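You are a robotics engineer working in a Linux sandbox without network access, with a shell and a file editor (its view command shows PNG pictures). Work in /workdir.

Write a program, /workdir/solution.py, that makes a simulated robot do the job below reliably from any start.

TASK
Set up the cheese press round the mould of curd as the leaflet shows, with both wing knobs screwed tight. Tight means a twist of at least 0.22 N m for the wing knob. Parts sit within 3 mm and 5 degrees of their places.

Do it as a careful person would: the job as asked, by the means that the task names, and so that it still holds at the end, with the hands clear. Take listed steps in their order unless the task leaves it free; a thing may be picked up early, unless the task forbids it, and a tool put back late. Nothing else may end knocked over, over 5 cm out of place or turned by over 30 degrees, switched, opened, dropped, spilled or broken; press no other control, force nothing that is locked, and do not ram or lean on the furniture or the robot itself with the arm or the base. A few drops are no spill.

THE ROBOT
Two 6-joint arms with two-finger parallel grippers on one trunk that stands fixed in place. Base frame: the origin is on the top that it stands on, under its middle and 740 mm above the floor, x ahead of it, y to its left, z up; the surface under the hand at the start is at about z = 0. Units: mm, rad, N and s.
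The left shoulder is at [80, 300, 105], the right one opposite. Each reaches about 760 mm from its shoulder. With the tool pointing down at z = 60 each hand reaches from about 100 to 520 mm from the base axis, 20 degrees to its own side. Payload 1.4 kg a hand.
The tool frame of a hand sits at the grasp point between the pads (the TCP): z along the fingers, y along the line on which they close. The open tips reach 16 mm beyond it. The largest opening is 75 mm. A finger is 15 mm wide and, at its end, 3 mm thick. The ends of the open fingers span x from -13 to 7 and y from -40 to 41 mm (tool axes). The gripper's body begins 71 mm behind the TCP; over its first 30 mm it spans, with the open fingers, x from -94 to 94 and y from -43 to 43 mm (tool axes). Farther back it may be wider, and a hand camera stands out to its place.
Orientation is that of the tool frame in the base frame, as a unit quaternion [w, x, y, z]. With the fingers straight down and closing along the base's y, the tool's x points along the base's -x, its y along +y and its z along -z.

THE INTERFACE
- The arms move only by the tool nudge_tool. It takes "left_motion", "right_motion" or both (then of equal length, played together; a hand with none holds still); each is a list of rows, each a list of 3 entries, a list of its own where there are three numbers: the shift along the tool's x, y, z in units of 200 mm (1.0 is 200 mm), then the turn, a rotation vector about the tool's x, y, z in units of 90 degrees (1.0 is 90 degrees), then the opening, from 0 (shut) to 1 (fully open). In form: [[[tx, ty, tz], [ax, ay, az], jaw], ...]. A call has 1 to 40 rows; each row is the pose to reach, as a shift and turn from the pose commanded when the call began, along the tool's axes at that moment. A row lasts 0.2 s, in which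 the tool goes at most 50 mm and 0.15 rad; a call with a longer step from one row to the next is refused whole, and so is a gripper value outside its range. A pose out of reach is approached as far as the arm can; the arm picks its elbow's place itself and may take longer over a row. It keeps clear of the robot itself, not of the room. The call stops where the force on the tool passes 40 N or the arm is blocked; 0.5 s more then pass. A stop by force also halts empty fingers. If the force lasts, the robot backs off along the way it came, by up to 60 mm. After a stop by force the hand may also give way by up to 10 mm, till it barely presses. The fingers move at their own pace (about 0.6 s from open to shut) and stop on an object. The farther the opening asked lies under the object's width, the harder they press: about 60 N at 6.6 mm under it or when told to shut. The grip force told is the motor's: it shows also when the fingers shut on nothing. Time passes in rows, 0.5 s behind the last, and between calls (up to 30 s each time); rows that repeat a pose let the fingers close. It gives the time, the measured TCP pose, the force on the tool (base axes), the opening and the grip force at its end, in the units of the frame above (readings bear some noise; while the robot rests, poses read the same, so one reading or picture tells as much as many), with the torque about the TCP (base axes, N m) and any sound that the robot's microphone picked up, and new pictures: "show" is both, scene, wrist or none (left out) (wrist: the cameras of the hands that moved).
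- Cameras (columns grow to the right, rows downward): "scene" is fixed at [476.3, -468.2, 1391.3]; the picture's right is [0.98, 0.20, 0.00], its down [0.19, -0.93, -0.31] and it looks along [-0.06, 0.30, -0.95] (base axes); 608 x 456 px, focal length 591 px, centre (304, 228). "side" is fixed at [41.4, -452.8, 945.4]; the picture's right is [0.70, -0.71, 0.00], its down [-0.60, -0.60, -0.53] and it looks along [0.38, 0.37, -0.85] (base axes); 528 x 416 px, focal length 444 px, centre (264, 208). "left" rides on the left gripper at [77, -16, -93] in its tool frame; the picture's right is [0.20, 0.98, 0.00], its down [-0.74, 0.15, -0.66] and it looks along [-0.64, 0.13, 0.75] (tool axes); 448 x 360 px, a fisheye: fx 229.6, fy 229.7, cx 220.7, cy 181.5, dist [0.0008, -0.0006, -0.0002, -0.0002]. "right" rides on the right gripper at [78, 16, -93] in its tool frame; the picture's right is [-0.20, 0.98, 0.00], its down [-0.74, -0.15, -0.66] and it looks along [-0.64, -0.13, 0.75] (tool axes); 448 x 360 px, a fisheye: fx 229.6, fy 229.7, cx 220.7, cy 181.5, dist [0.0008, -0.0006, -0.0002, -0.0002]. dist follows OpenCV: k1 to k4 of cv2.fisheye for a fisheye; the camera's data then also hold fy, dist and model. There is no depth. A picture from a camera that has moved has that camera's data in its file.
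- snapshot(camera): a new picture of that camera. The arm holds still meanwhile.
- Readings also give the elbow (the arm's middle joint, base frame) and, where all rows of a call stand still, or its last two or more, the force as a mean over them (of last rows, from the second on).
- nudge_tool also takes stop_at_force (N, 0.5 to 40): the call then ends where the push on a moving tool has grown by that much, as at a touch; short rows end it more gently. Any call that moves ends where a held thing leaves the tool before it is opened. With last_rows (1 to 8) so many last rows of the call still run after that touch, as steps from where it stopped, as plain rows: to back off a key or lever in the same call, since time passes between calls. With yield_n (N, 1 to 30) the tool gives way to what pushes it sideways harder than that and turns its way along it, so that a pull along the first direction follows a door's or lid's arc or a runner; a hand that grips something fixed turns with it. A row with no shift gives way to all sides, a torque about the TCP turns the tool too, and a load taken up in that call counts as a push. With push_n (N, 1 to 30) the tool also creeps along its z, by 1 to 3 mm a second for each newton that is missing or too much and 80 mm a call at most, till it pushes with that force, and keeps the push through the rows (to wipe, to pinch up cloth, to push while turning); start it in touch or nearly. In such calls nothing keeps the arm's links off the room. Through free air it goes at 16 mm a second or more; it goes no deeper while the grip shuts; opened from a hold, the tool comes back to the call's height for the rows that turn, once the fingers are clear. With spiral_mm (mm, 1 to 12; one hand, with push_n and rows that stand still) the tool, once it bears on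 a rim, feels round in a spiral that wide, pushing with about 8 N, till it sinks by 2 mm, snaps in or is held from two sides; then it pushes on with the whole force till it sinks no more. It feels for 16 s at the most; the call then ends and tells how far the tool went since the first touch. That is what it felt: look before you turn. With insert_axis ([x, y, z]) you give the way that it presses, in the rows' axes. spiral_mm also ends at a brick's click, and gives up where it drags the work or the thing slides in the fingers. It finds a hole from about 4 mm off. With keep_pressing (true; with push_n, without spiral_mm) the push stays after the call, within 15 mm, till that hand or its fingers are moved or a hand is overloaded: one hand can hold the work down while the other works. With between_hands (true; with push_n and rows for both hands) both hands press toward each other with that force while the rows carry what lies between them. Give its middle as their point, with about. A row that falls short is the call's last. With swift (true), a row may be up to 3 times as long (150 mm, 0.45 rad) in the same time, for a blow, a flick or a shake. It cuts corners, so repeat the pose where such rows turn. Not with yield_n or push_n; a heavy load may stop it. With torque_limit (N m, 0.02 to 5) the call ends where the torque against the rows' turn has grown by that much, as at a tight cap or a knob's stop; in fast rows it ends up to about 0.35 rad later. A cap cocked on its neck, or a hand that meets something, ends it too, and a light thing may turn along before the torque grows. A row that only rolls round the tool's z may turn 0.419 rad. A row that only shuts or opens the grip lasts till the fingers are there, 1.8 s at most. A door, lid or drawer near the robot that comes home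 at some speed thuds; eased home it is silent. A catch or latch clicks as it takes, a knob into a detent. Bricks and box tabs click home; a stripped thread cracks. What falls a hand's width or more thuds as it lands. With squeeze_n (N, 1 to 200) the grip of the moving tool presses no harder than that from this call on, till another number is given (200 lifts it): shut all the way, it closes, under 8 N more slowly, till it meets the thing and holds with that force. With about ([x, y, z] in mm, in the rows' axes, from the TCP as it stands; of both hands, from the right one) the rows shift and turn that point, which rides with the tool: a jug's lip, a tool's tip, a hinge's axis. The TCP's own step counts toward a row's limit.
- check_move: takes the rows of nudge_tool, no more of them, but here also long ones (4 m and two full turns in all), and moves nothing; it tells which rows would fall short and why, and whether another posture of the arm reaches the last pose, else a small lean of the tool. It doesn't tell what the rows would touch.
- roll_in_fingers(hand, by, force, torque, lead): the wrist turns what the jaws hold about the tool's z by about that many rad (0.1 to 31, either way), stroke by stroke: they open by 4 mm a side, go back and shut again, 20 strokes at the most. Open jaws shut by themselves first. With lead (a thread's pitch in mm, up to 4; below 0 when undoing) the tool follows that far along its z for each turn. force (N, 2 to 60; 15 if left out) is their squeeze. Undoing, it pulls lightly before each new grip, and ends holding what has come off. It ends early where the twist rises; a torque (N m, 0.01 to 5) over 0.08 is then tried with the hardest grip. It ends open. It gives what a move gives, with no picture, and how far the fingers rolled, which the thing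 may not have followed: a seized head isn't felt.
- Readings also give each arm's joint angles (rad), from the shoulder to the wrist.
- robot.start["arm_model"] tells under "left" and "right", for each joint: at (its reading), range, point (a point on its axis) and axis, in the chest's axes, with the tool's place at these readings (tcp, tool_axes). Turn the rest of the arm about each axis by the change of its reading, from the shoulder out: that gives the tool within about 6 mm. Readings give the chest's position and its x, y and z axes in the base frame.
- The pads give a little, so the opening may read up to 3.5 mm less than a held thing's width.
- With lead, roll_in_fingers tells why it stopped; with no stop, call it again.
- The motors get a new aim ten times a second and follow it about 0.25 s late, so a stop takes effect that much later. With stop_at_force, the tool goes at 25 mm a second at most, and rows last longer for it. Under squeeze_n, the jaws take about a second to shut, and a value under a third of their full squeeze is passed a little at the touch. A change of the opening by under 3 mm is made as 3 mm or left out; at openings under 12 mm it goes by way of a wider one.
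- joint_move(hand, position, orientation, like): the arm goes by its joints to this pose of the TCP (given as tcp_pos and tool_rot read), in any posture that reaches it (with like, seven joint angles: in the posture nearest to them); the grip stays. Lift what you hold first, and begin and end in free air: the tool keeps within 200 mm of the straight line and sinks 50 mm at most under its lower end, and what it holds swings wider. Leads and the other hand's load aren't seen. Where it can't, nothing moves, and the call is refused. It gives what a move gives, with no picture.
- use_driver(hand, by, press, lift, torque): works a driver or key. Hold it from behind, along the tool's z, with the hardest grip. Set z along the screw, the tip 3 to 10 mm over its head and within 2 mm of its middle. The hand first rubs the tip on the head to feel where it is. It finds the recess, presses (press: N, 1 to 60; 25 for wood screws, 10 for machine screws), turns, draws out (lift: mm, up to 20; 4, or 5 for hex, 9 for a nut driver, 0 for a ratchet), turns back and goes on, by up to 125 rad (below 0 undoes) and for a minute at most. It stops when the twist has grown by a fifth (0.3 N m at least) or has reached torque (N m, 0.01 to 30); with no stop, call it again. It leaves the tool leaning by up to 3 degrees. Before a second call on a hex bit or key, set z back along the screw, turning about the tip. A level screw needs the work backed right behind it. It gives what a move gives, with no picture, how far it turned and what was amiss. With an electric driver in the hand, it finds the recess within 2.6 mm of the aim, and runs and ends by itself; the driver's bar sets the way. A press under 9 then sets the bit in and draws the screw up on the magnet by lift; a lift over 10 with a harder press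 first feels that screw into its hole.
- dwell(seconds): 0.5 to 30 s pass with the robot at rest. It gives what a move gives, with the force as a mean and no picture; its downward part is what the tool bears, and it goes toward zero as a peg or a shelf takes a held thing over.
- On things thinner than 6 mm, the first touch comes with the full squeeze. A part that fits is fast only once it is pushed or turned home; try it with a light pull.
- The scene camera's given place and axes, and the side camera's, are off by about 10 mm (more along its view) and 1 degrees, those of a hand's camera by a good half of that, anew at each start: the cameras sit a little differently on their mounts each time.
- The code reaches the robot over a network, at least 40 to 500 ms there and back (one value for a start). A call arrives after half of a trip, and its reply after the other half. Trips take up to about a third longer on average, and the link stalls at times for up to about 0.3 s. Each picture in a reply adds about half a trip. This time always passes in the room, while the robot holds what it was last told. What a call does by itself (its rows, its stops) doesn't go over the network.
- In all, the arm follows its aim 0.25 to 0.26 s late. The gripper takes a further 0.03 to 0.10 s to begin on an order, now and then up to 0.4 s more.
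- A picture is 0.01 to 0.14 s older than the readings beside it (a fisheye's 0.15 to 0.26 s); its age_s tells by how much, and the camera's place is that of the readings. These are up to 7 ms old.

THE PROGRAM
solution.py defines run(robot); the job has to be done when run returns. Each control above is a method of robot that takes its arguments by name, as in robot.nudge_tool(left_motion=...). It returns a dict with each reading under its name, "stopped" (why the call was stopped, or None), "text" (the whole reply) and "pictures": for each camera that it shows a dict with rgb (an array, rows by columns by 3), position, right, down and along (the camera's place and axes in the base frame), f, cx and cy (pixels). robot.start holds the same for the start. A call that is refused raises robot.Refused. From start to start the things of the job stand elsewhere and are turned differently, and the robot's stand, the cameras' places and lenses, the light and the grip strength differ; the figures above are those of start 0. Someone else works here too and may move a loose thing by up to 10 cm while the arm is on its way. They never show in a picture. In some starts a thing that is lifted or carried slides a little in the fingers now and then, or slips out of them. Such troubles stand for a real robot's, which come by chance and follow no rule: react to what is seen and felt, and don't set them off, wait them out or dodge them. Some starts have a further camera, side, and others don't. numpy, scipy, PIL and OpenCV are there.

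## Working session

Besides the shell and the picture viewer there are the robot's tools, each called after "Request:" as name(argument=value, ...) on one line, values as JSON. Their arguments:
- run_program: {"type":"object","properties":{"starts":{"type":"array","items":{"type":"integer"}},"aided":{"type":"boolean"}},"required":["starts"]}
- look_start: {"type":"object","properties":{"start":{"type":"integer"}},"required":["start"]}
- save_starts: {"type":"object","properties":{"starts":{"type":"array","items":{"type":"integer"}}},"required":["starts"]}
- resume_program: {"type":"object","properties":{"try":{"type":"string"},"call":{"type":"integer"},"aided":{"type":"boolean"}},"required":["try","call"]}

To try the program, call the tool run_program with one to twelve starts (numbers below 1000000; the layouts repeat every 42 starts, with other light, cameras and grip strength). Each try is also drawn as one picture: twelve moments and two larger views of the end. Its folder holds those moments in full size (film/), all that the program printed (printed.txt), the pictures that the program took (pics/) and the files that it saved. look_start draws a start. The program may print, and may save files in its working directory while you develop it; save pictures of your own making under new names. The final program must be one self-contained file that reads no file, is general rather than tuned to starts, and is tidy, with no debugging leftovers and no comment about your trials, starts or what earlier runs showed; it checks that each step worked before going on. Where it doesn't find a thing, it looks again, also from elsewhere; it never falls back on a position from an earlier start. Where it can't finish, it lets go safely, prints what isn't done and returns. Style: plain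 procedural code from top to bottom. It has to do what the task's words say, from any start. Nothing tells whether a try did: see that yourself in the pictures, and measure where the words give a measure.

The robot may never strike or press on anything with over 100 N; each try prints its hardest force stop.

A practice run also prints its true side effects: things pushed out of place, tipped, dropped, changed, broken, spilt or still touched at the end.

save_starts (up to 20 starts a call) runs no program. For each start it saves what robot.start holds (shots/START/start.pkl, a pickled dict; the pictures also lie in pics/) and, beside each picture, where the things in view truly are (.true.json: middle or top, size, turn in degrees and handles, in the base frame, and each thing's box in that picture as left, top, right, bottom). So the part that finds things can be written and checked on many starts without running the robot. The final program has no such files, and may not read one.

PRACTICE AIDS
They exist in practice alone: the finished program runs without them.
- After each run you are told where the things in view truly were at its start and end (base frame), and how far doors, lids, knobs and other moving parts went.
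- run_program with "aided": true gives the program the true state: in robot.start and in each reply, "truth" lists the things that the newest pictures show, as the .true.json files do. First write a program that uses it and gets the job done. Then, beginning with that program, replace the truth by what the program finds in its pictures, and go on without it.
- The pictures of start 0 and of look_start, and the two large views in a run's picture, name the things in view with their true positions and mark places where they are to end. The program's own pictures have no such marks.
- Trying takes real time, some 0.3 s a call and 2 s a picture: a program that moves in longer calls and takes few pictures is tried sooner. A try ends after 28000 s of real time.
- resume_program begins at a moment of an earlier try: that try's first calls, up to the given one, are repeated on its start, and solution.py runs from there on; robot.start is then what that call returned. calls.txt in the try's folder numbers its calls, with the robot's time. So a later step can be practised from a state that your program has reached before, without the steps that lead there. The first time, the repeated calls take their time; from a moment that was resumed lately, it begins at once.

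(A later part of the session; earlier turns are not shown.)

Request:
run_program(starts=[1009,1011,1013,1015,1017,1019,1021,1023,1030,1034,1042,1046])

```text
start 1009: the program ran to its end; ended at 1793 s after 1127 calls; force stops 0; side effects: none; picture: runs/062_start1009/film.png
truly, at the start (base frame, mm): cheese press base middle [440.0, 155.0, 112.0], turned -79.0 degrees; whey dish middle [182.0, 472.0, 11.0], turned -174.0 degrees; curd mould middle [297.0, -74.0, 36.0], turned 173.0 degrees; follower disc middle [432.0, -120.0, 23.0], turned -71.0 degrees; pusher block middle [401.0, -226.0, 13.0], turned 113.0 degrees; wooden pressing bar middle [145.0, 129.0, 10.0], turned 91.0 degrees; gauge pin middle [478.0, 335.0, 53.0], turned -90.0 degrees; press spring middle [479.0, 596.0, 19.0], turned 38.0 degrees; press spring middle [349.0, 419.0, 19.0], turned 107.0 degrees; metal cross bar middle [266.0, 135.0, 19.0], turned -98.0 degrees; nylon washer middle [422.0, 485.0, 23.0], turned -90.0 degrees; nylon washer middle [422.0, 435.0, 23.0], turned -90.0 degrees; wing knob middle [163.0, -69.0, 10.0], turned -114.0 degrees; wing knob middle [271.0, -200.0, 10.0], turned 179.0 degrees; leaflet middle [626.0, -243.0, 133.0], turned -91.0 degrees; peg board middle [450.0, 410.0, 18.0], turned -90.0 degrees
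truly, at the end (base frame, mm): cheese press base middle [437.0, 157.0, 112.0], turned -78.0 degrees; whey dish middle [430.0, 155.0, 40.0], turned -78.0 degrees; curd mould middle [437.0, 158.0, 70.0], turned -144.0 degrees; follower disc middle [437.0, 158.0, 101.0], turned -43.0 degrees; pusher block middle [438.0, 158.0, 127.0], turned 155.0 degrees; wooden pressing bar middle [438.0, 157.0, 150.0], turned 102.0 degrees; gauge pin middle [439.0, 158.0, 202.0], turned -93.0 degrees; press spring middle [457.0, 64.0, 178.0], turned -12.0 degrees; press spring middle [419.0, 250.0, 179.0], turned 115.0 degrees; metal cross bar middle [438.0, 158.0, 202.0], turned -78.0 degrees; nylon washer middle [458.0, 65.0, 209.0], turned -126.0 degrees; nylon washer middle [418.0, 250.0, 210.0], turned -109.0 degrees; wing knob middle [418.0, 250.0, 225.0], turned 120.0 degrees; wing knob middle [457.0, 64.0, 224.0], turned -55.0 degrees; peg board middle [451.0, 410.0, 18.0], turned -90.0 degrees
The press is set up.

start 1011: the program ran to its end; ended at 2076 s after 1266 calls; force stops 0; side effects: none; picture: runs/062_start1011/film.png
truly, at the start (base frame, mm): cheese press base middle [517.0, -42.0, 112.0], turned 7.0 degrees; whey dish middle [167.0, 131.0, 11.0], turned -93.0 degrees; curd mould middle [352.0, -280.0, 36.0], turned -84.0 degrees; follower disc middle [469.0, -282.0, 23.0], turned -174.0 degrees; pusher block middle [429.0, -467.0, 13.0], turned 146.0 degrees; wooden pressing bar middle [227.0, -108.0, 24.0], turned -83.0 degrees; gauge pin middle [532.0, 113.0, 53.0], turned -83.0 degrees; press spring middle [473.0, 408.0, 19.0], turned -85.0 degrees; press spring middle [556.0, 338.0, 19.0], turned -11.0 degrees; metal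 cross bar middle [293.0, -100.0, 19.0], turned -83.0 degrees; nylon washer middle [459.0, 256.0, 23.0], turned -83.0 degrees; nylon washer middle [465.0, 206.0, 23.0], turned -83.0 degrees; wing knob middle [131.0, -180.0, 10.0], turned 9.0 degrees; wing knob middle [273.0, -409.0, 10.0], turned -22.0 degrees; peg board middle [496.0, 185.0, 18.0], turned -83.0 degrees; bar rest middle [260.0, -104.0, 7.0], turned -83.0 degrees
truly, at the end (base frame, mm): cheese press base middle [494.0, -55.0, 112.0], turned 29.0 degrees; whey dish middle [491.0, -47.0, 40.0], turned -149.0 degrees; curd mould middle [494.0, -55.0, 70.0], turned -85.0 degrees; follower disc middle [495.0, -55.0, 101.0], turned -112.0 degrees; pusher block middle [495.0, -54.0, 127.0], turned -168.0 degrees; wooden pressing bar middle [495.0, -56.0, 150.0], turned -151.0 degrees; gauge pin middle [495.0, -56.0, 202.0], turned -99.0 degrees; press spring middle [411.0, -101.0, 178.0], turned -166.0 degrees; press spring middle [577.0, -9.0, 179.0], turned -53.0 degrees; metal cross bar middle [494.0, -56.0, 202.0], turned -151.0 degrees; nylon washer middle [411.0, -102.0, 209.0], turned -163.0 degrees; nylon washer middle [577.0, -9.0, 210.0], turned -143.0 degrees; wing knob middle [577.0, -9.0, 224.0], turned 33.0 degrees; wing knob middle [412.0, -101.0, 224.0], turned -63.0 degrees
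The press is set up.

start 1013: the program ran to its end; ended at 1927 s after 1035 calls; force stops 0; side effects: none; picture: runs/062_start1013/film.png
truly, at the start (base frame, mm): cheese press base middle [394.0, 92.0, 112.0], turned -87.0 degrees; whey dish middle [225.0, 300.0, 11.0], turned -94.0 degrees; curd mould middle [291.0, -304.0, 36.0], turned -18.0 degrees; follower disc middle [306.0, -148.0, 23.0], turned -172.0 degrees; pusher block middle [426.0, -206.0, 13.0], turned -47.0 degrees; wooden pressing bar middle [139.0, 2.0, 16.0], turned 90.0 degrees; gauge pin middle [486.0, 291.0, 53.0], turned -87.0 degrees; press spring middle [326.0, 485.0, 19.0], turned 36.0 degrees; press spring middle [200.0, 437.0, 19.0], turned -175.0 degrees; metal cross bar middle [245.0, 69.0, 19.0], turned -92.0 degrees; nylon washer middle [424.0, 438.0, 23.0], turned -87.0 degrees; nylon washer middle [426.0, 388.0, 23.0], turned -87.0 degrees; wing knob middle [133.0, -150.0, 10.0], turned 17.0 degrees; wing knob middle [40.0, -149.0, 10.0], turned 95.0 degrees; peg board middle [455.0, 364.0, 18.0], turned -87.0 degrees; leaflet middle [606.0, -221.0, 133.0], turned -90.0 degrees
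truly, at the end (base frame, mm): cheese press base middle [396.0, 91.0, 112.0], turned -87.0 degrees; whey dish middle [387.0, 90.0, 40.0], turned -85.0 degrees; curd mould middle [395.0, 91.0, 70.0], turned 90.0 degrees; follower disc middle [396.0, 93.0, 101.0], turned -136.0 degrees; pusher block middle [395.0, 93.0, 127.0], turned 4.0 degrees; wooden pressing bar middle [396.0, 91.0, 150.0], turned -87.0 degrees; gauge pin middle [397.0, 91.0, 202.0], turned -114.0 degrees; press spring middle [402.0, -4.0, 178.0], turned -80.0 degrees; press spring middle [391.0, 186.0, 179.0], turned 66.0 degrees; metal cross bar middle [396.0, 91.0, 202.0], turned -87.0 degrees; nylon washer middle [391.0, 186.0, 210.0], turned -145.0 degrees; nylon washer middle [402.0, -4.0, 209.0], turned -179.0 degrees; wing knob middle [390.0, 186.0, 224.0], turned 112.0 degrees; wing knob middle [401.0, -4.0, 224.0], turned -49.0 degrees; peg board middle [455.0, 364.0, 18.0], turned -87.0 degrees
The press is set up.

start 1015: the program ran to its end; ended at 1915 s after 1169 calls; force stops 0; side effects: none; picture: runs/062_start1015/film.png
truly, at the start (base frame, mm): cheese press base middle [389.0, 159.0, 112.0], turned -90.0 degrees; whey dish middle [236.0, 450.0, 11.0], turned 2.0 degrees; curd mould middle [181.0, -102.0, 36.0], turned -99.0 degrees; follower disc middle [408.0, -95.0, 23.0], turned 109.0 degrees; pusher block middle [325.0, -228.0, 13.0], turned 4.0 degrees; wooden pressing bar middle [162.0, 149.0, 24.0], turned 95.0 degrees; gauge pin middle [437.0, 328.0, 53.0], turned -93.0 degrees; press spring middle [512.0, 202.0, 19.0], turned 103.0 degrees; press spring middle [519.0, 425.0, 19.0], turned -52.0 degrees; metal cross bar middle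 [241.0, 133.0, 19.0], turned -90.0 degrees; nylon washer middle [389.0, 481.0, 23.0], turned -93.0 degrees; nylon washer middle [387.0, 431.0, 23.0], turned -93.0 degrees; wing knob middle [94.0, -124.0, 10.0], turned 85.0 degrees; wing knob middle [126.0, -216.0, 10.0], turned -85.0 degrees; peg board middle [413.0, 404.0, 18.0], turned -93.0 degrees; leaflet middle [598.0, -156.0, 133.0], turned -93.0 degrees
truly, at the end (base frame, mm): cheese press base middle [389.0, 160.0, 112.0], turned -89.0 degrees; whey dish middle [380.0, 161.0, 40.0], turned -90.0 degrees; curd mould middle [388.0, 160.0, 70.0], turned -51.0 degrees; follower disc middle [389.0, 161.0, 101.0], turned 124.0 degrees; pusher block middle [389.0, 162.0, 127.0], turned 34.0 degrees; wooden pressing bar middle [389.0, 159.0, 150.0], turned 91.0 degrees; gauge pin middle [390.0, 160.0, 202.0], turned -93.0 degrees; press spring middle [388.0, 256.0, 179.0], turned 141.0 degrees; press spring middle [390.0, 65.0, 178.0], turned -118.0 degrees; metal cross bar middle [390.0, 160.0, 202.0], turned -89.0 degrees; nylon washer middle [388.0, 255.0, 210.0], turned -135.0 degrees; nylon washer middle [391.0, 66.0, 209.0], turned -158.0 degrees; wing knob middle [387.0, 255.0, 225.0], turned 121.0 degrees; wing knob middle [390.0, 65.0, 224.0], turned -39.0 degrees; peg board middle [414.0, 405.0, 18.0], turned -93.0 degrees
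fit metal_bar: the metal_bar has moved
The press is set up.

start 1017: the simulator could not run this start; take another

start 1019: the program ran to its end; ended at 2196 s after 1142 calls; force stops 0; side effects: none; picture: runs/062_start1019/film.png
truly, at the start (base frame, mm): cheese press base middle [454.0, 41.0, 112.0], turned -88.0 degrees; whey dish middle [224.0, 398.0, 11.0], turned -41.0 degrees; curd mould middle [287.0, -143.0, 36.0], turned -121.0 degrees; follower disc middle [430.0, -165.0, 23.0], turned -78.0 degrees; pusher block middle [432.0, -275.0, 13.0], turned 86.0 degrees; wooden pressing bar middle [144.0, -44.0, 10.0], turned -90.0 degrees; gauge pin middle [469.0, 268.0, 53.0], turned -91.0 degrees; press spring middle [562.0, 223.0, 19.0], turned -70.0 degrees; press spring middle [350.0, 383.0, 19.0], turned 90.0 degrees; metal cross bar middle [296.0, 127.0, 19.0], turned -109.0 degrees; nylon washer middle [415.0, 419.0, 23.0], turned -91.0 degrees; nylon washer middle [414.0, 369.0, 23.0], turned -91.0 degrees; wing knob middle [240.0, -283.0, 10.0], turned -86.0 degrees; wing knob middle [321.0, -380.0, 10.0], turned 110.0 degrees; peg board middle [442.0, 344.0, 18.0], turned -91.0 degrees; leaflet middle [627.0, -318.0, 133.0], turned -87.0 degrees
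truly, at the end (base frame, mm): cheese press base middle [456.0, 41.0, 112.0], turned -87.0 degrees; whey dish middle [447.0, 39.0, 40.0], turned -87.0 degrees; curd mould middle [454.0, 41.0, 70.0], turned -89.0 degrees; follower disc middle [455.0, 42.0, 101.0], turned -61.0 degrees; pusher block middle [456.0, 41.0, 127.0], turned 88.0 degrees; wooden pressing bar middle [455.0, 41.0, 150.0], turned -87.0 degrees; gauge pin middle [457.0, 40.0, 202.0], turned -73.0 degrees; press spring middle [452.0, 135.0, 179.0], turned -95.0 degrees; press spring middle [460.0, -54.0, 178.0], turned 93.0 degrees; metal cross bar middle [456.0, 40.0, 202.0], turned -88.0 degrees; nylon washer middle [452.0, 136.0, 210.0], turned -163.0 degrees; nylon washer middle [460.0, -54.0, 209.0], turned -114.0 degrees; wing knob middle [451.0, 135.0, 225.0], turned 108.0 degrees; wing knob middle [460.0, -54.0, 224.0], turned -40.0 degrees; peg board middle [440.0, 343.0, 18.0], turned -90.0 degrees
The press is set up.

start 1021: the program ran to its end; ended at 2630 s after 1535 calls; force stops 0; side effects: none; picture: runs/062_start1021/film.png
truly, at the start (base frame, mm): cheese press base middle [533.0, 154.0, 112.0], turned 17.0 degrees; whey dish middle [209.0, 451.0, 11.0], turned -145.0 degrees; curd mould middle [146.0, 8.0, 36.0], turned 14.0 degrees; follower disc middle [473.0, -61.0, 23.0], turned -74.0 degrees; pusher block middle [492.0, -229.0, 13.0], turned -22.0 degrees; wooden pressing bar middle [274.0, 91.0, 24.0], turned 112.0 degrees; gauge pin middle [558.0, 338.0, 53.0], turned -100.0 degrees; press spring middle [340.0, 482.0, 19.0], turned 102.0 degrees; press spring middle [584.0, 583.0, 19.0], turned 115.0 degrees; metal cross bar middle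 [321.0, 111.0, 19.0], turned -70.0 degrees; nylon washer middle [528.0, 495.0, 23.0], turned -100.0 degrees; nylon washer middle [520.0, 446.0, 23.0], turned -100.0 degrees; wing knob middle [362.0, -309.0, 10.0], turned 157.0 degrees; wing knob middle [287.0, -92.0, 10.0], turned -21.0 degrees; leaflet middle [666.0, -190.0, 133.0], turned -93.0 degrees; peg board middle [543.0, 417.0, 18.0], turned -100.0 degrees
truly, at the end (base frame, mm): cheese press base middle [513.0, 136.0, 112.0], turned 22.0 degrees; whey dish middle [509.0, 146.0, 40.0], turned -159.0 degrees; curd mould middle [513.0, 138.0, 70.0], turned 93.0 degrees; follower disc middle [514.0, 138.0, 101.0], turned -54.0 degrees; pusher block middle [513.0, 138.0, 127.0], turned -21.0 degrees; wooden pressing bar middle [513.0, 136.0, 150.0], turned -158.0 degrees; gauge pin middle [512.0, 135.0, 202.0], turned -136.0 degrees; press spring middle [424.0, 100.0, 178.0], turned 74.0 degrees; press spring middle [600.0, 172.0, 179.0], turned 62.0 degrees; metal cross bar middle [512.0, 135.0, 202.0], turned 22.0 degrees; nylon washer middle [601.0, 172.0, 210.0], turned 170.0 degrees; nylon washer middle [425.0, 100.0, 209.0], turned -154.0 degrees; wing knob middle [425.0, 101.0, 224.0], turned -66.0 degrees; wing knob middle [601.0, 172.0, 225.0], turned 49.0 degrees
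fit dish: the dish isn't where it was
fit spring 2: stopped in row 11 (left hand): the held thing left the tool; the commanded pose is now the measured one
The press is set up.

start 1023: the program ran to its end; ended at 2195 s after 1121 calls; force stops 0; side effects: none; picture: runs/062_start1023/film.png
truly, at the start (base frame, mm): cheese press base middle [438.0, 144.0, 112.0], turned -84.0 degrees; whey dish middle [203.0, 437.0, 11.0], turned -45.0 degrees; curd mould middle [287.0, -102.0, 36.0], turned 49.0 degrees; follower disc middle [350.0, -280.0, 23.0], turned 89.0 degrees; pusher block middle [476.0, -131.0, 13.0], turned 98.0 degrees; wooden pressing bar middle [204.0, 183.0, 24.0], turned 65.0 degrees; gauge pin middle [530.0, 342.0, 53.0], turned -80.0 degrees; press spring middle [329.0, 447.0, 19.0], turned -84.0 degrees; press spring middle [531.0, 541.0, 10.0], turned -22.0 degrees; metal cross bar middle [276.0, 157.0, 19.0], turned -102.0 degrees; nylon washer middle [448.0, 480.0, 23.0], turned -80.0 degrees; nylon washer middle [457.0, 430.0, 23.0], turned -80.0 degrees; wing knob middle [160.0, -172.0, 10.0], turned -163.0 degrees; wing knob middle [403.0, -52.0, 10.0], turned 44.0 degrees; bar rest middle [244.0, 164.0, 7.0], turned -102.0 degrees; peg board middle [489.0, 411.0, 18.0], turned -80.0 degrees
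truly, at the end (base frame, mm): cheese press base middle [438.0, 142.0, 112.0], turned -84.0 degrees; whey dish middle [430.0, 142.0, 40.0], turned -82.0 degrees; curd mould middle [437.0, 143.0, 70.0], turned 93.0 degrees; follower disc middle [438.0, 143.0, 101.0], turned 81.0 degrees; pusher block middle [438.0, 142.0, 127.0], turned 107.0 degrees; wooden pressing bar middle [439.0, 143.0, 150.0], turned 96.0 degrees; gauge pin middle [439.0, 143.0, 202.0], turned -89.0 degrees; press spring middle [429.0, 238.0, 179.0], turned -77.0 degrees; press spring middle [449.0, 49.0, 178.0], turned 120.0 degrees; metal cross bar middle [439.0, 143.0, 202.0], turned -84.0 degrees; nylon washer middle [449.0, 48.0, 209.0], turned -110.0 degrees; nylon washer middle [429.0, 238.0, 210.0], turned -107.0 degrees; wing knob middle [448.0, 48.0, 224.0], turned -66.0 degrees; wing knob middle [428.0, 237.0, 225.0], turned 119.0 degrees; peg board middle [489.0, 411.0, 18.0], turned -80.0 degrees; bar rest middle [244.0, 164.0, 7.0], turned -102.0 degrees
The press is set up.

start 1030: the program ran to its end; ended at 3533 s after 1193 calls; force stops 0; side effects: none; picture: runs/062_start1030/film.png
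truly, at the start (base frame, mm): cheese press base middle [431.0, -64.0, 112.0], turned -86.0 degrees; whey dish middle [176.0, 174.0, 11.0], turned 88.0 degrees; curd mould middle [239.0, -443.0, 36.0], turned 73.0 degrees; follower disc middle [349.0, -276.0, 23.0], turned -80.0 degrees; pusher block middle [404.0, -431.0, 13.0], turned -15.0 degrees; wooden pressing bar middle [175.0, -109.0, 16.0], turned 133.0 degrees; gauge pin middle [513.0, 135.0, 53.0], turned -127.0 degrees; press spring middle [367.0, 129.0, 19.0], turned 157.0 degrees; press spring middle [549.0, -90.0, 19.0], turned -133.0 degrees; metal cross bar middle [260.0, -25.0, 19.0], turned -65.0 degrees; nylon washer middle [559.0, 288.0, 23.0], turned -127.0 degrees; nylon washer middle [529.0, 248.0, 23.0], turned -127.0 degrees; wing knob middle [506.0, -247.0, 10.0], turned 179.0 degrees; wing knob middle [236.0, -324.0, 10.0], turned 48.0 degrees; peg board middle [536.0, 211.0, 18.0], turned -127.0 degrees; leaflet middle [661.0, -366.0, 133.0], turned -93.0 degrees
truly, at the end (base frame, mm): cheese press base middle [431.0, -65.0, 112.0], turned -86.0 degrees; whey dish middle [424.0, -66.0, 41.0], turned -86.0 degrees; curd mould middle [431.0, -67.0, 70.0], turned -177.0 degrees; follower disc middle [430.0, -66.0, 102.0], turned 103.0 degrees; pusher block middle [448.0, -411.0, 28.0], turned 17.0 degrees; wooden pressing bar middle [175.0, -109.0, 16.0], turned 133.0 degrees; gauge pin middle [513.0, 135.0, 53.0], turned -127.0 degrees; press spring middle [367.0, 129.0, 19.0], turned 157.0 degrees; press spring middle [549.0, -90.0, 19.0], turned -133.0 degrees; metal cross bar middle [260.0, -25.0, 19.0], turned -65.0 degrees; nylon washer middle [559.0, 288.0, 23.0], turned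 -127.0 degrees; nylon washer middle [529.0, 248.0, 23.0], turned -127.0 degrees; wing knob middle [506.0, -247.0, 10.0], turned 179.0 degrees; wing knob middle [236.0, -324.0, 10.0], turned 48.0 degrees
fit follower: the press isn't where it was
fit follower: stopped in row 40 (right hand): the held thing left the tool; the commanded pose is now the measured one
fit block: stopped in row 7 (right hand): the held thing left the tool; the commanded pose is now the measured one
fit block: the block isn't seen in its seat
fit block: the block isn't seen in its seat
fit block: the block isn't seen in its seat
fit block: the block isn't seen in its seat
fit block: the block isn't seen in its seat
fit block: the block isn't seen in its seat
fit block: the block isn't seen in its seat
fit block: the block isn't seen in its seat
fit block: the block isn't seen in its seat
fit block: the block isn't seen in its seat
fit block: the block isn't seen in its seat
fit block: the block isn't seen in its seat
fit block: the block isn't seen in its seat
fit block: the block isn't seen in its seat
fit block: the block isn't seen in its seat
Not done: fit block, fit wooden_bar, fit spring 1, fit spring 2, fit metal_bar, fit washer 1, fit washer 2, fit knob 1, fit knob 2, tighten knob 2, tighten knob 1, fit pin

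start 1034: the program ran to its end; ended at 2170 s after 1324 calls; force stops 0; side effects: none; picture: runs/062_start1034/film.png
truly, at the start (base frame, mm): cheese press base middle [385.0, 104.0, 112.0], turned -99.0 degrees; whey dish middle [230.0, 366.0, 11.0], turned 98.0 degrees; curd mould middle [15.0, -136.0, 36.0], turned 95.0 degrees; follower disc middle [404.0, -317.0, 23.0], turned 111.0 degrees; pusher block middle [203.0, -178.0, 13.0], turned -166.0 degrees; wooden pressing bar middle [90.0, 57.0, 10.0], turned -89.0 degrees; gauge pin middle [445.0, 285.0, 53.0], turned -93.0 degrees; press spring middle [571.0, 66.0, 19.0], turned -25.0 degrees; press spring middle [176.0, 232.0, 19.0], turned -119.0 degrees; metal cross bar middle [254.0, 64.0, 19.0], turned -90.0 degrees; nylon washer middle [396.0, 438.0, 23.0], turned -93.0 degrees; nylon washer middle [394.0, 388.0, 23.0], turned -93.0 degrees; wing knob middle [129.0, -127.0, 10.0], turned -96.0 degrees; wing knob middle [325.0, -122.0, 10.0], turned 129.0 degrees; peg board middle [421.0, 362.0, 18.0], turned -93.0 degrees; leaflet middle [607.0, -216.0, 133.0], turned -89.0 degrees
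truly, at the end (base frame, mm): cheese press base middle [392.0, 94.0, 112.0], turned -106.0 degrees; whey dish middle [384.0, 97.0, 40.0], turned -106.0 degrees; curd mould middle [390.0, 95.0, 70.0], turned -134.0 degrees; follower disc middle [391.0, 95.0, 101.0], turned 167.0 degrees; pusher block middle [391.0, 95.0, 128.0], turned -125.0 degrees; wooden pressing bar middle [392.0, 95.0, 150.0], turned -107.0 degrees; gauge pin middle [392.0, 95.0, 203.0], turned -108.0 degrees; press spring middle [366.0, 3.0, 178.0], turned 4.0 degrees; press spring middle [419.0, 186.0, 179.0], turned -33.0 degrees; metal cross bar middle [392.0, 95.0, 202.0], turned -106.0 degrees; nylon washer middle [419.0, 186.0, 210.0], turned -126.0 degrees; nylon washer middle [366.0, 4.0, 210.0], turned -121.0 degrees; wing knob middle [418.0, 186.0, 224.0], turned 103.0 degrees; wing knob middle [366.0, 3.0, 224.0], turned -20.0 degrees; peg board middle [421.0, 362.0, 18.0], turned -93.0 degrees
fit wooden_bar: the wooden_bar doesn't go in
The press is set up.

start 1042: the program ran to its end; ended at 3580 s after 2057 calls; force stops 0; side effects: none; picture: runs/062_start1042/film.png
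truly, at the start (base frame, mm): cheese press base middle [595.0, 92.0, 112.0], turned -8.0 degrees; whey dish middle [254.0, 283.0, 11.0], turned 94.0 degrees; curd mould middle [181.0, -181.0, 36.0], turned -128.0 degrees; follower disc middle [445.0, -157.0, 23.0], turned 29.0 degrees; pusher block middle [354.0, -333.0, 13.0], turned -180.0 degrees; wooden pressing bar middle [208.0, 46.0, 24.0], turned -83.0 degrees; gauge pin middle [484.0, 234.0, 53.0], turned -87.0 degrees; press spring middle [606.0, 244.0, 19.0], turned -168.0 degrees; press spring middle [272.0, 407.0, 19.0], turned 107.0 degrees; metal cross bar middle [274.0, 54.0, 19.0], turned -83.0 degrees; nylon washer middle [420.0, 381.0, 23.0], turned -87.0 degrees; nylon washer middle [423.0, 331.0, 23.0], turned -87.0 degrees; wing knob middle [452.0, -42.0, 10.0], turned 169.0 degrees; wing knob middle [219.0, -291.0, 10.0], turned 11.0 degrees; peg board middle [452.0, 308.0, 18.0], turned -87.0 degrees; leaflet middle [637.0, -281.0, 133.0], turned -92.0 degrees
truly, at the end (base frame, mm): cheese press base middle [578.0, 130.0, 112.0], turned 11.0 degrees; whey dish middle [578.0, 122.0, 40.0], turned 8.0 degrees; curd mould middle [578.0, 129.0, 70.0], turned -63.0 degrees; follower disc middle [579.0, 130.0, 101.0], turned 51.0 degrees; pusher block middle [578.0, 130.0, 127.0], turned -155.0 degrees; wooden pressing bar middle [579.0, 129.0, 150.0], turned 11.0 degrees; gauge pin middle [578.0, 129.0, 202.0], turned -136.0 degrees; press spring middle [672.0, 147.0, 179.0], turned -156.0 degrees; press spring middle [485.0, 112.0, 178.0], turned 103.0 degrees; metal cross bar middle [577.0, 129.0, 202.0], turned 11.0 degrees; nylon washer middle [485.0, 111.0, 209.0], turned -75.0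 degrees; nylon washer middle [672.0, 147.0, 210.0], turned -55.0 degrees; wing knob middle [671.0, 148.0, 225.0], turned 71.0 degrees; wing knob middle [485.0, 112.0, 224.0], turned -103.0 degrees; peg board middle [453.0, 307.0, 18.0], turned -87.0 degrees
fit knob 1: stopped in row 16 (left hand): the held thing left the tool; the commanded pose is now the measured one
The press is set up.

start 1046: the program ran to its end; ended at 2959 s after 1820 calls; force stops 0; side effects: none; picture: runs/062_start1046/film.png
truly, at the start (base frame, mm): cheese press base middle [546.0, 77.0, 112.0], turned -14.0 degrees; whey dish middle [232.0, 298.0, 11.0], turned -132.0 degrees; curd mould middle [356.0, -147.0, 36.0], turned -55.0 degrees; follower disc middle [273.0, -378.0, 23.0], turned 173.0 degrees; pusher block middle [57.0, -120.0, 13.0], turned 15.0 degrees; wooden pressing bar middle [211.0, 82.0, 24.0], turned -117.0 degrees; gauge pin middle [478.0, 235.0, 53.0], turned -90.0 degrees; press spring middle [580.0, 314.0, 19.0], turned -76.0 degrees; press spring middle [360.0, 251.0, 19.0], turned 81.0 degrees; metal cross bar middle [270.0, 53.0, 19.0], turned -117.0 degrees; nylon washer middle [422.0, 385.0, 23.0], turned -90.0 degrees; nylon washer middle [422.0, 335.0, 23.0], turned -90.0 degrees; wing knob middle [254.0, -290.0, 10.0], turned -90.0 degrees; wing knob middle [486.0, -84.0, 10.0], turned 167.0 degrees; peg board middle [450.0, 310.0, 18.0], turned -90.0 degrees; leaflet middle [627.0, -261.0, 133.0], turned -89.0 degrees
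truly, at the end (base frame, mm): cheese press base middle [516.0, 34.0, 112.0], turned -37.0 degrees; whey dish middle [519.0, 41.0, 40.0], turned 144.0 degrees; curd mould middle [514.0, 36.0, 70.0], turned -62.0 degrees; follower disc middle [514.0, 35.0, 101.0], turned -89.0 degrees; pusher block middle [514.0, 34.0, 127.0], turned 144.0 degrees; wooden pressing bar middle [515.0, 34.0, 150.0], turned -37.0 degrees; gauge pin middle [516.0, 33.0, 202.0], turned -67.0 degrees; press spring middle [440.0, 91.0, 178.0], turned -118.0 degrees; press spring middle [591.0, -24.0, 179.0], turned 103.0 degrees; metal cross bar middle [515.0, 33.0, 202.0], turned -37.0 degrees; nylon washer middle [440.0, 91.0, 209.0], turned -113.0 degrees; nylon washer middle [591.0, -23.0, 210.0], turned -68.0 degrees; wing knob middle [592.0, -23.0, 225.0], turned 96.0 degrees; wing knob middle [440.0, 91.0, 224.0], turned -84.0 degrees; peg board middle [450.0, 310.0, 18.0], turned -90.0 degrees
fit dish: the dish isn't where it was
fit dish: the dish isn't seen in its seat
fit dish: the dish isn't where it was
fit dish: the dish isn't seen in its seat
The press is set up.
```

```bash
cd /workdir && ls runs/062_start1030 && ls runs/062_start1030/pics | wc -l && wc -l runs/062_start1030/calls.txt && cmp solution.py final_ctx16a.py && echo same
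```

```text
calls.txt
film
film.png
pics
printed.txt
solution.py
942
1193 runs/062_start1030/calls.txt
same
```

View /workdir/runs/062_start1030/film.png

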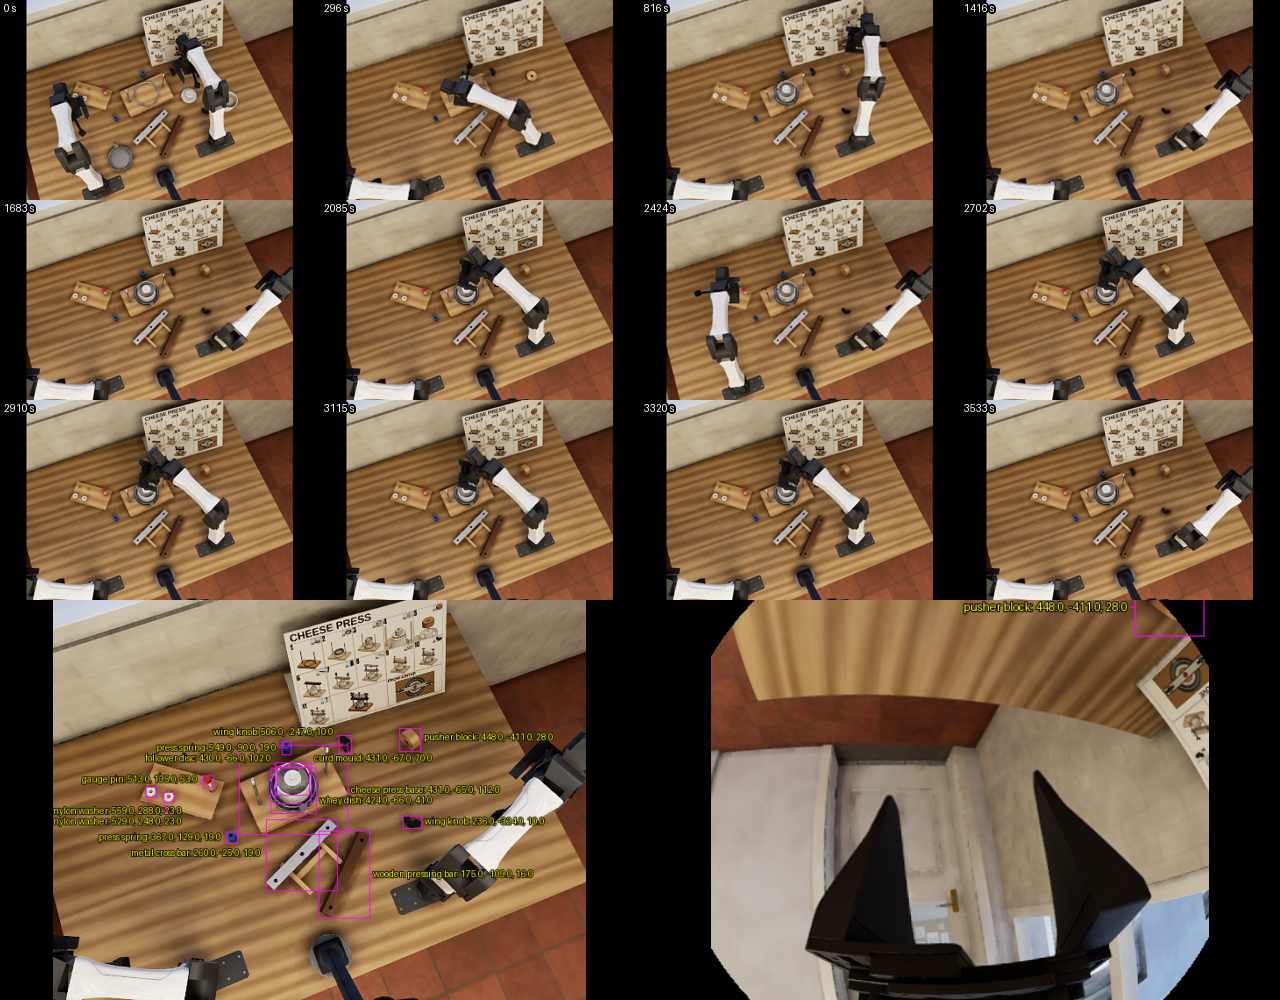

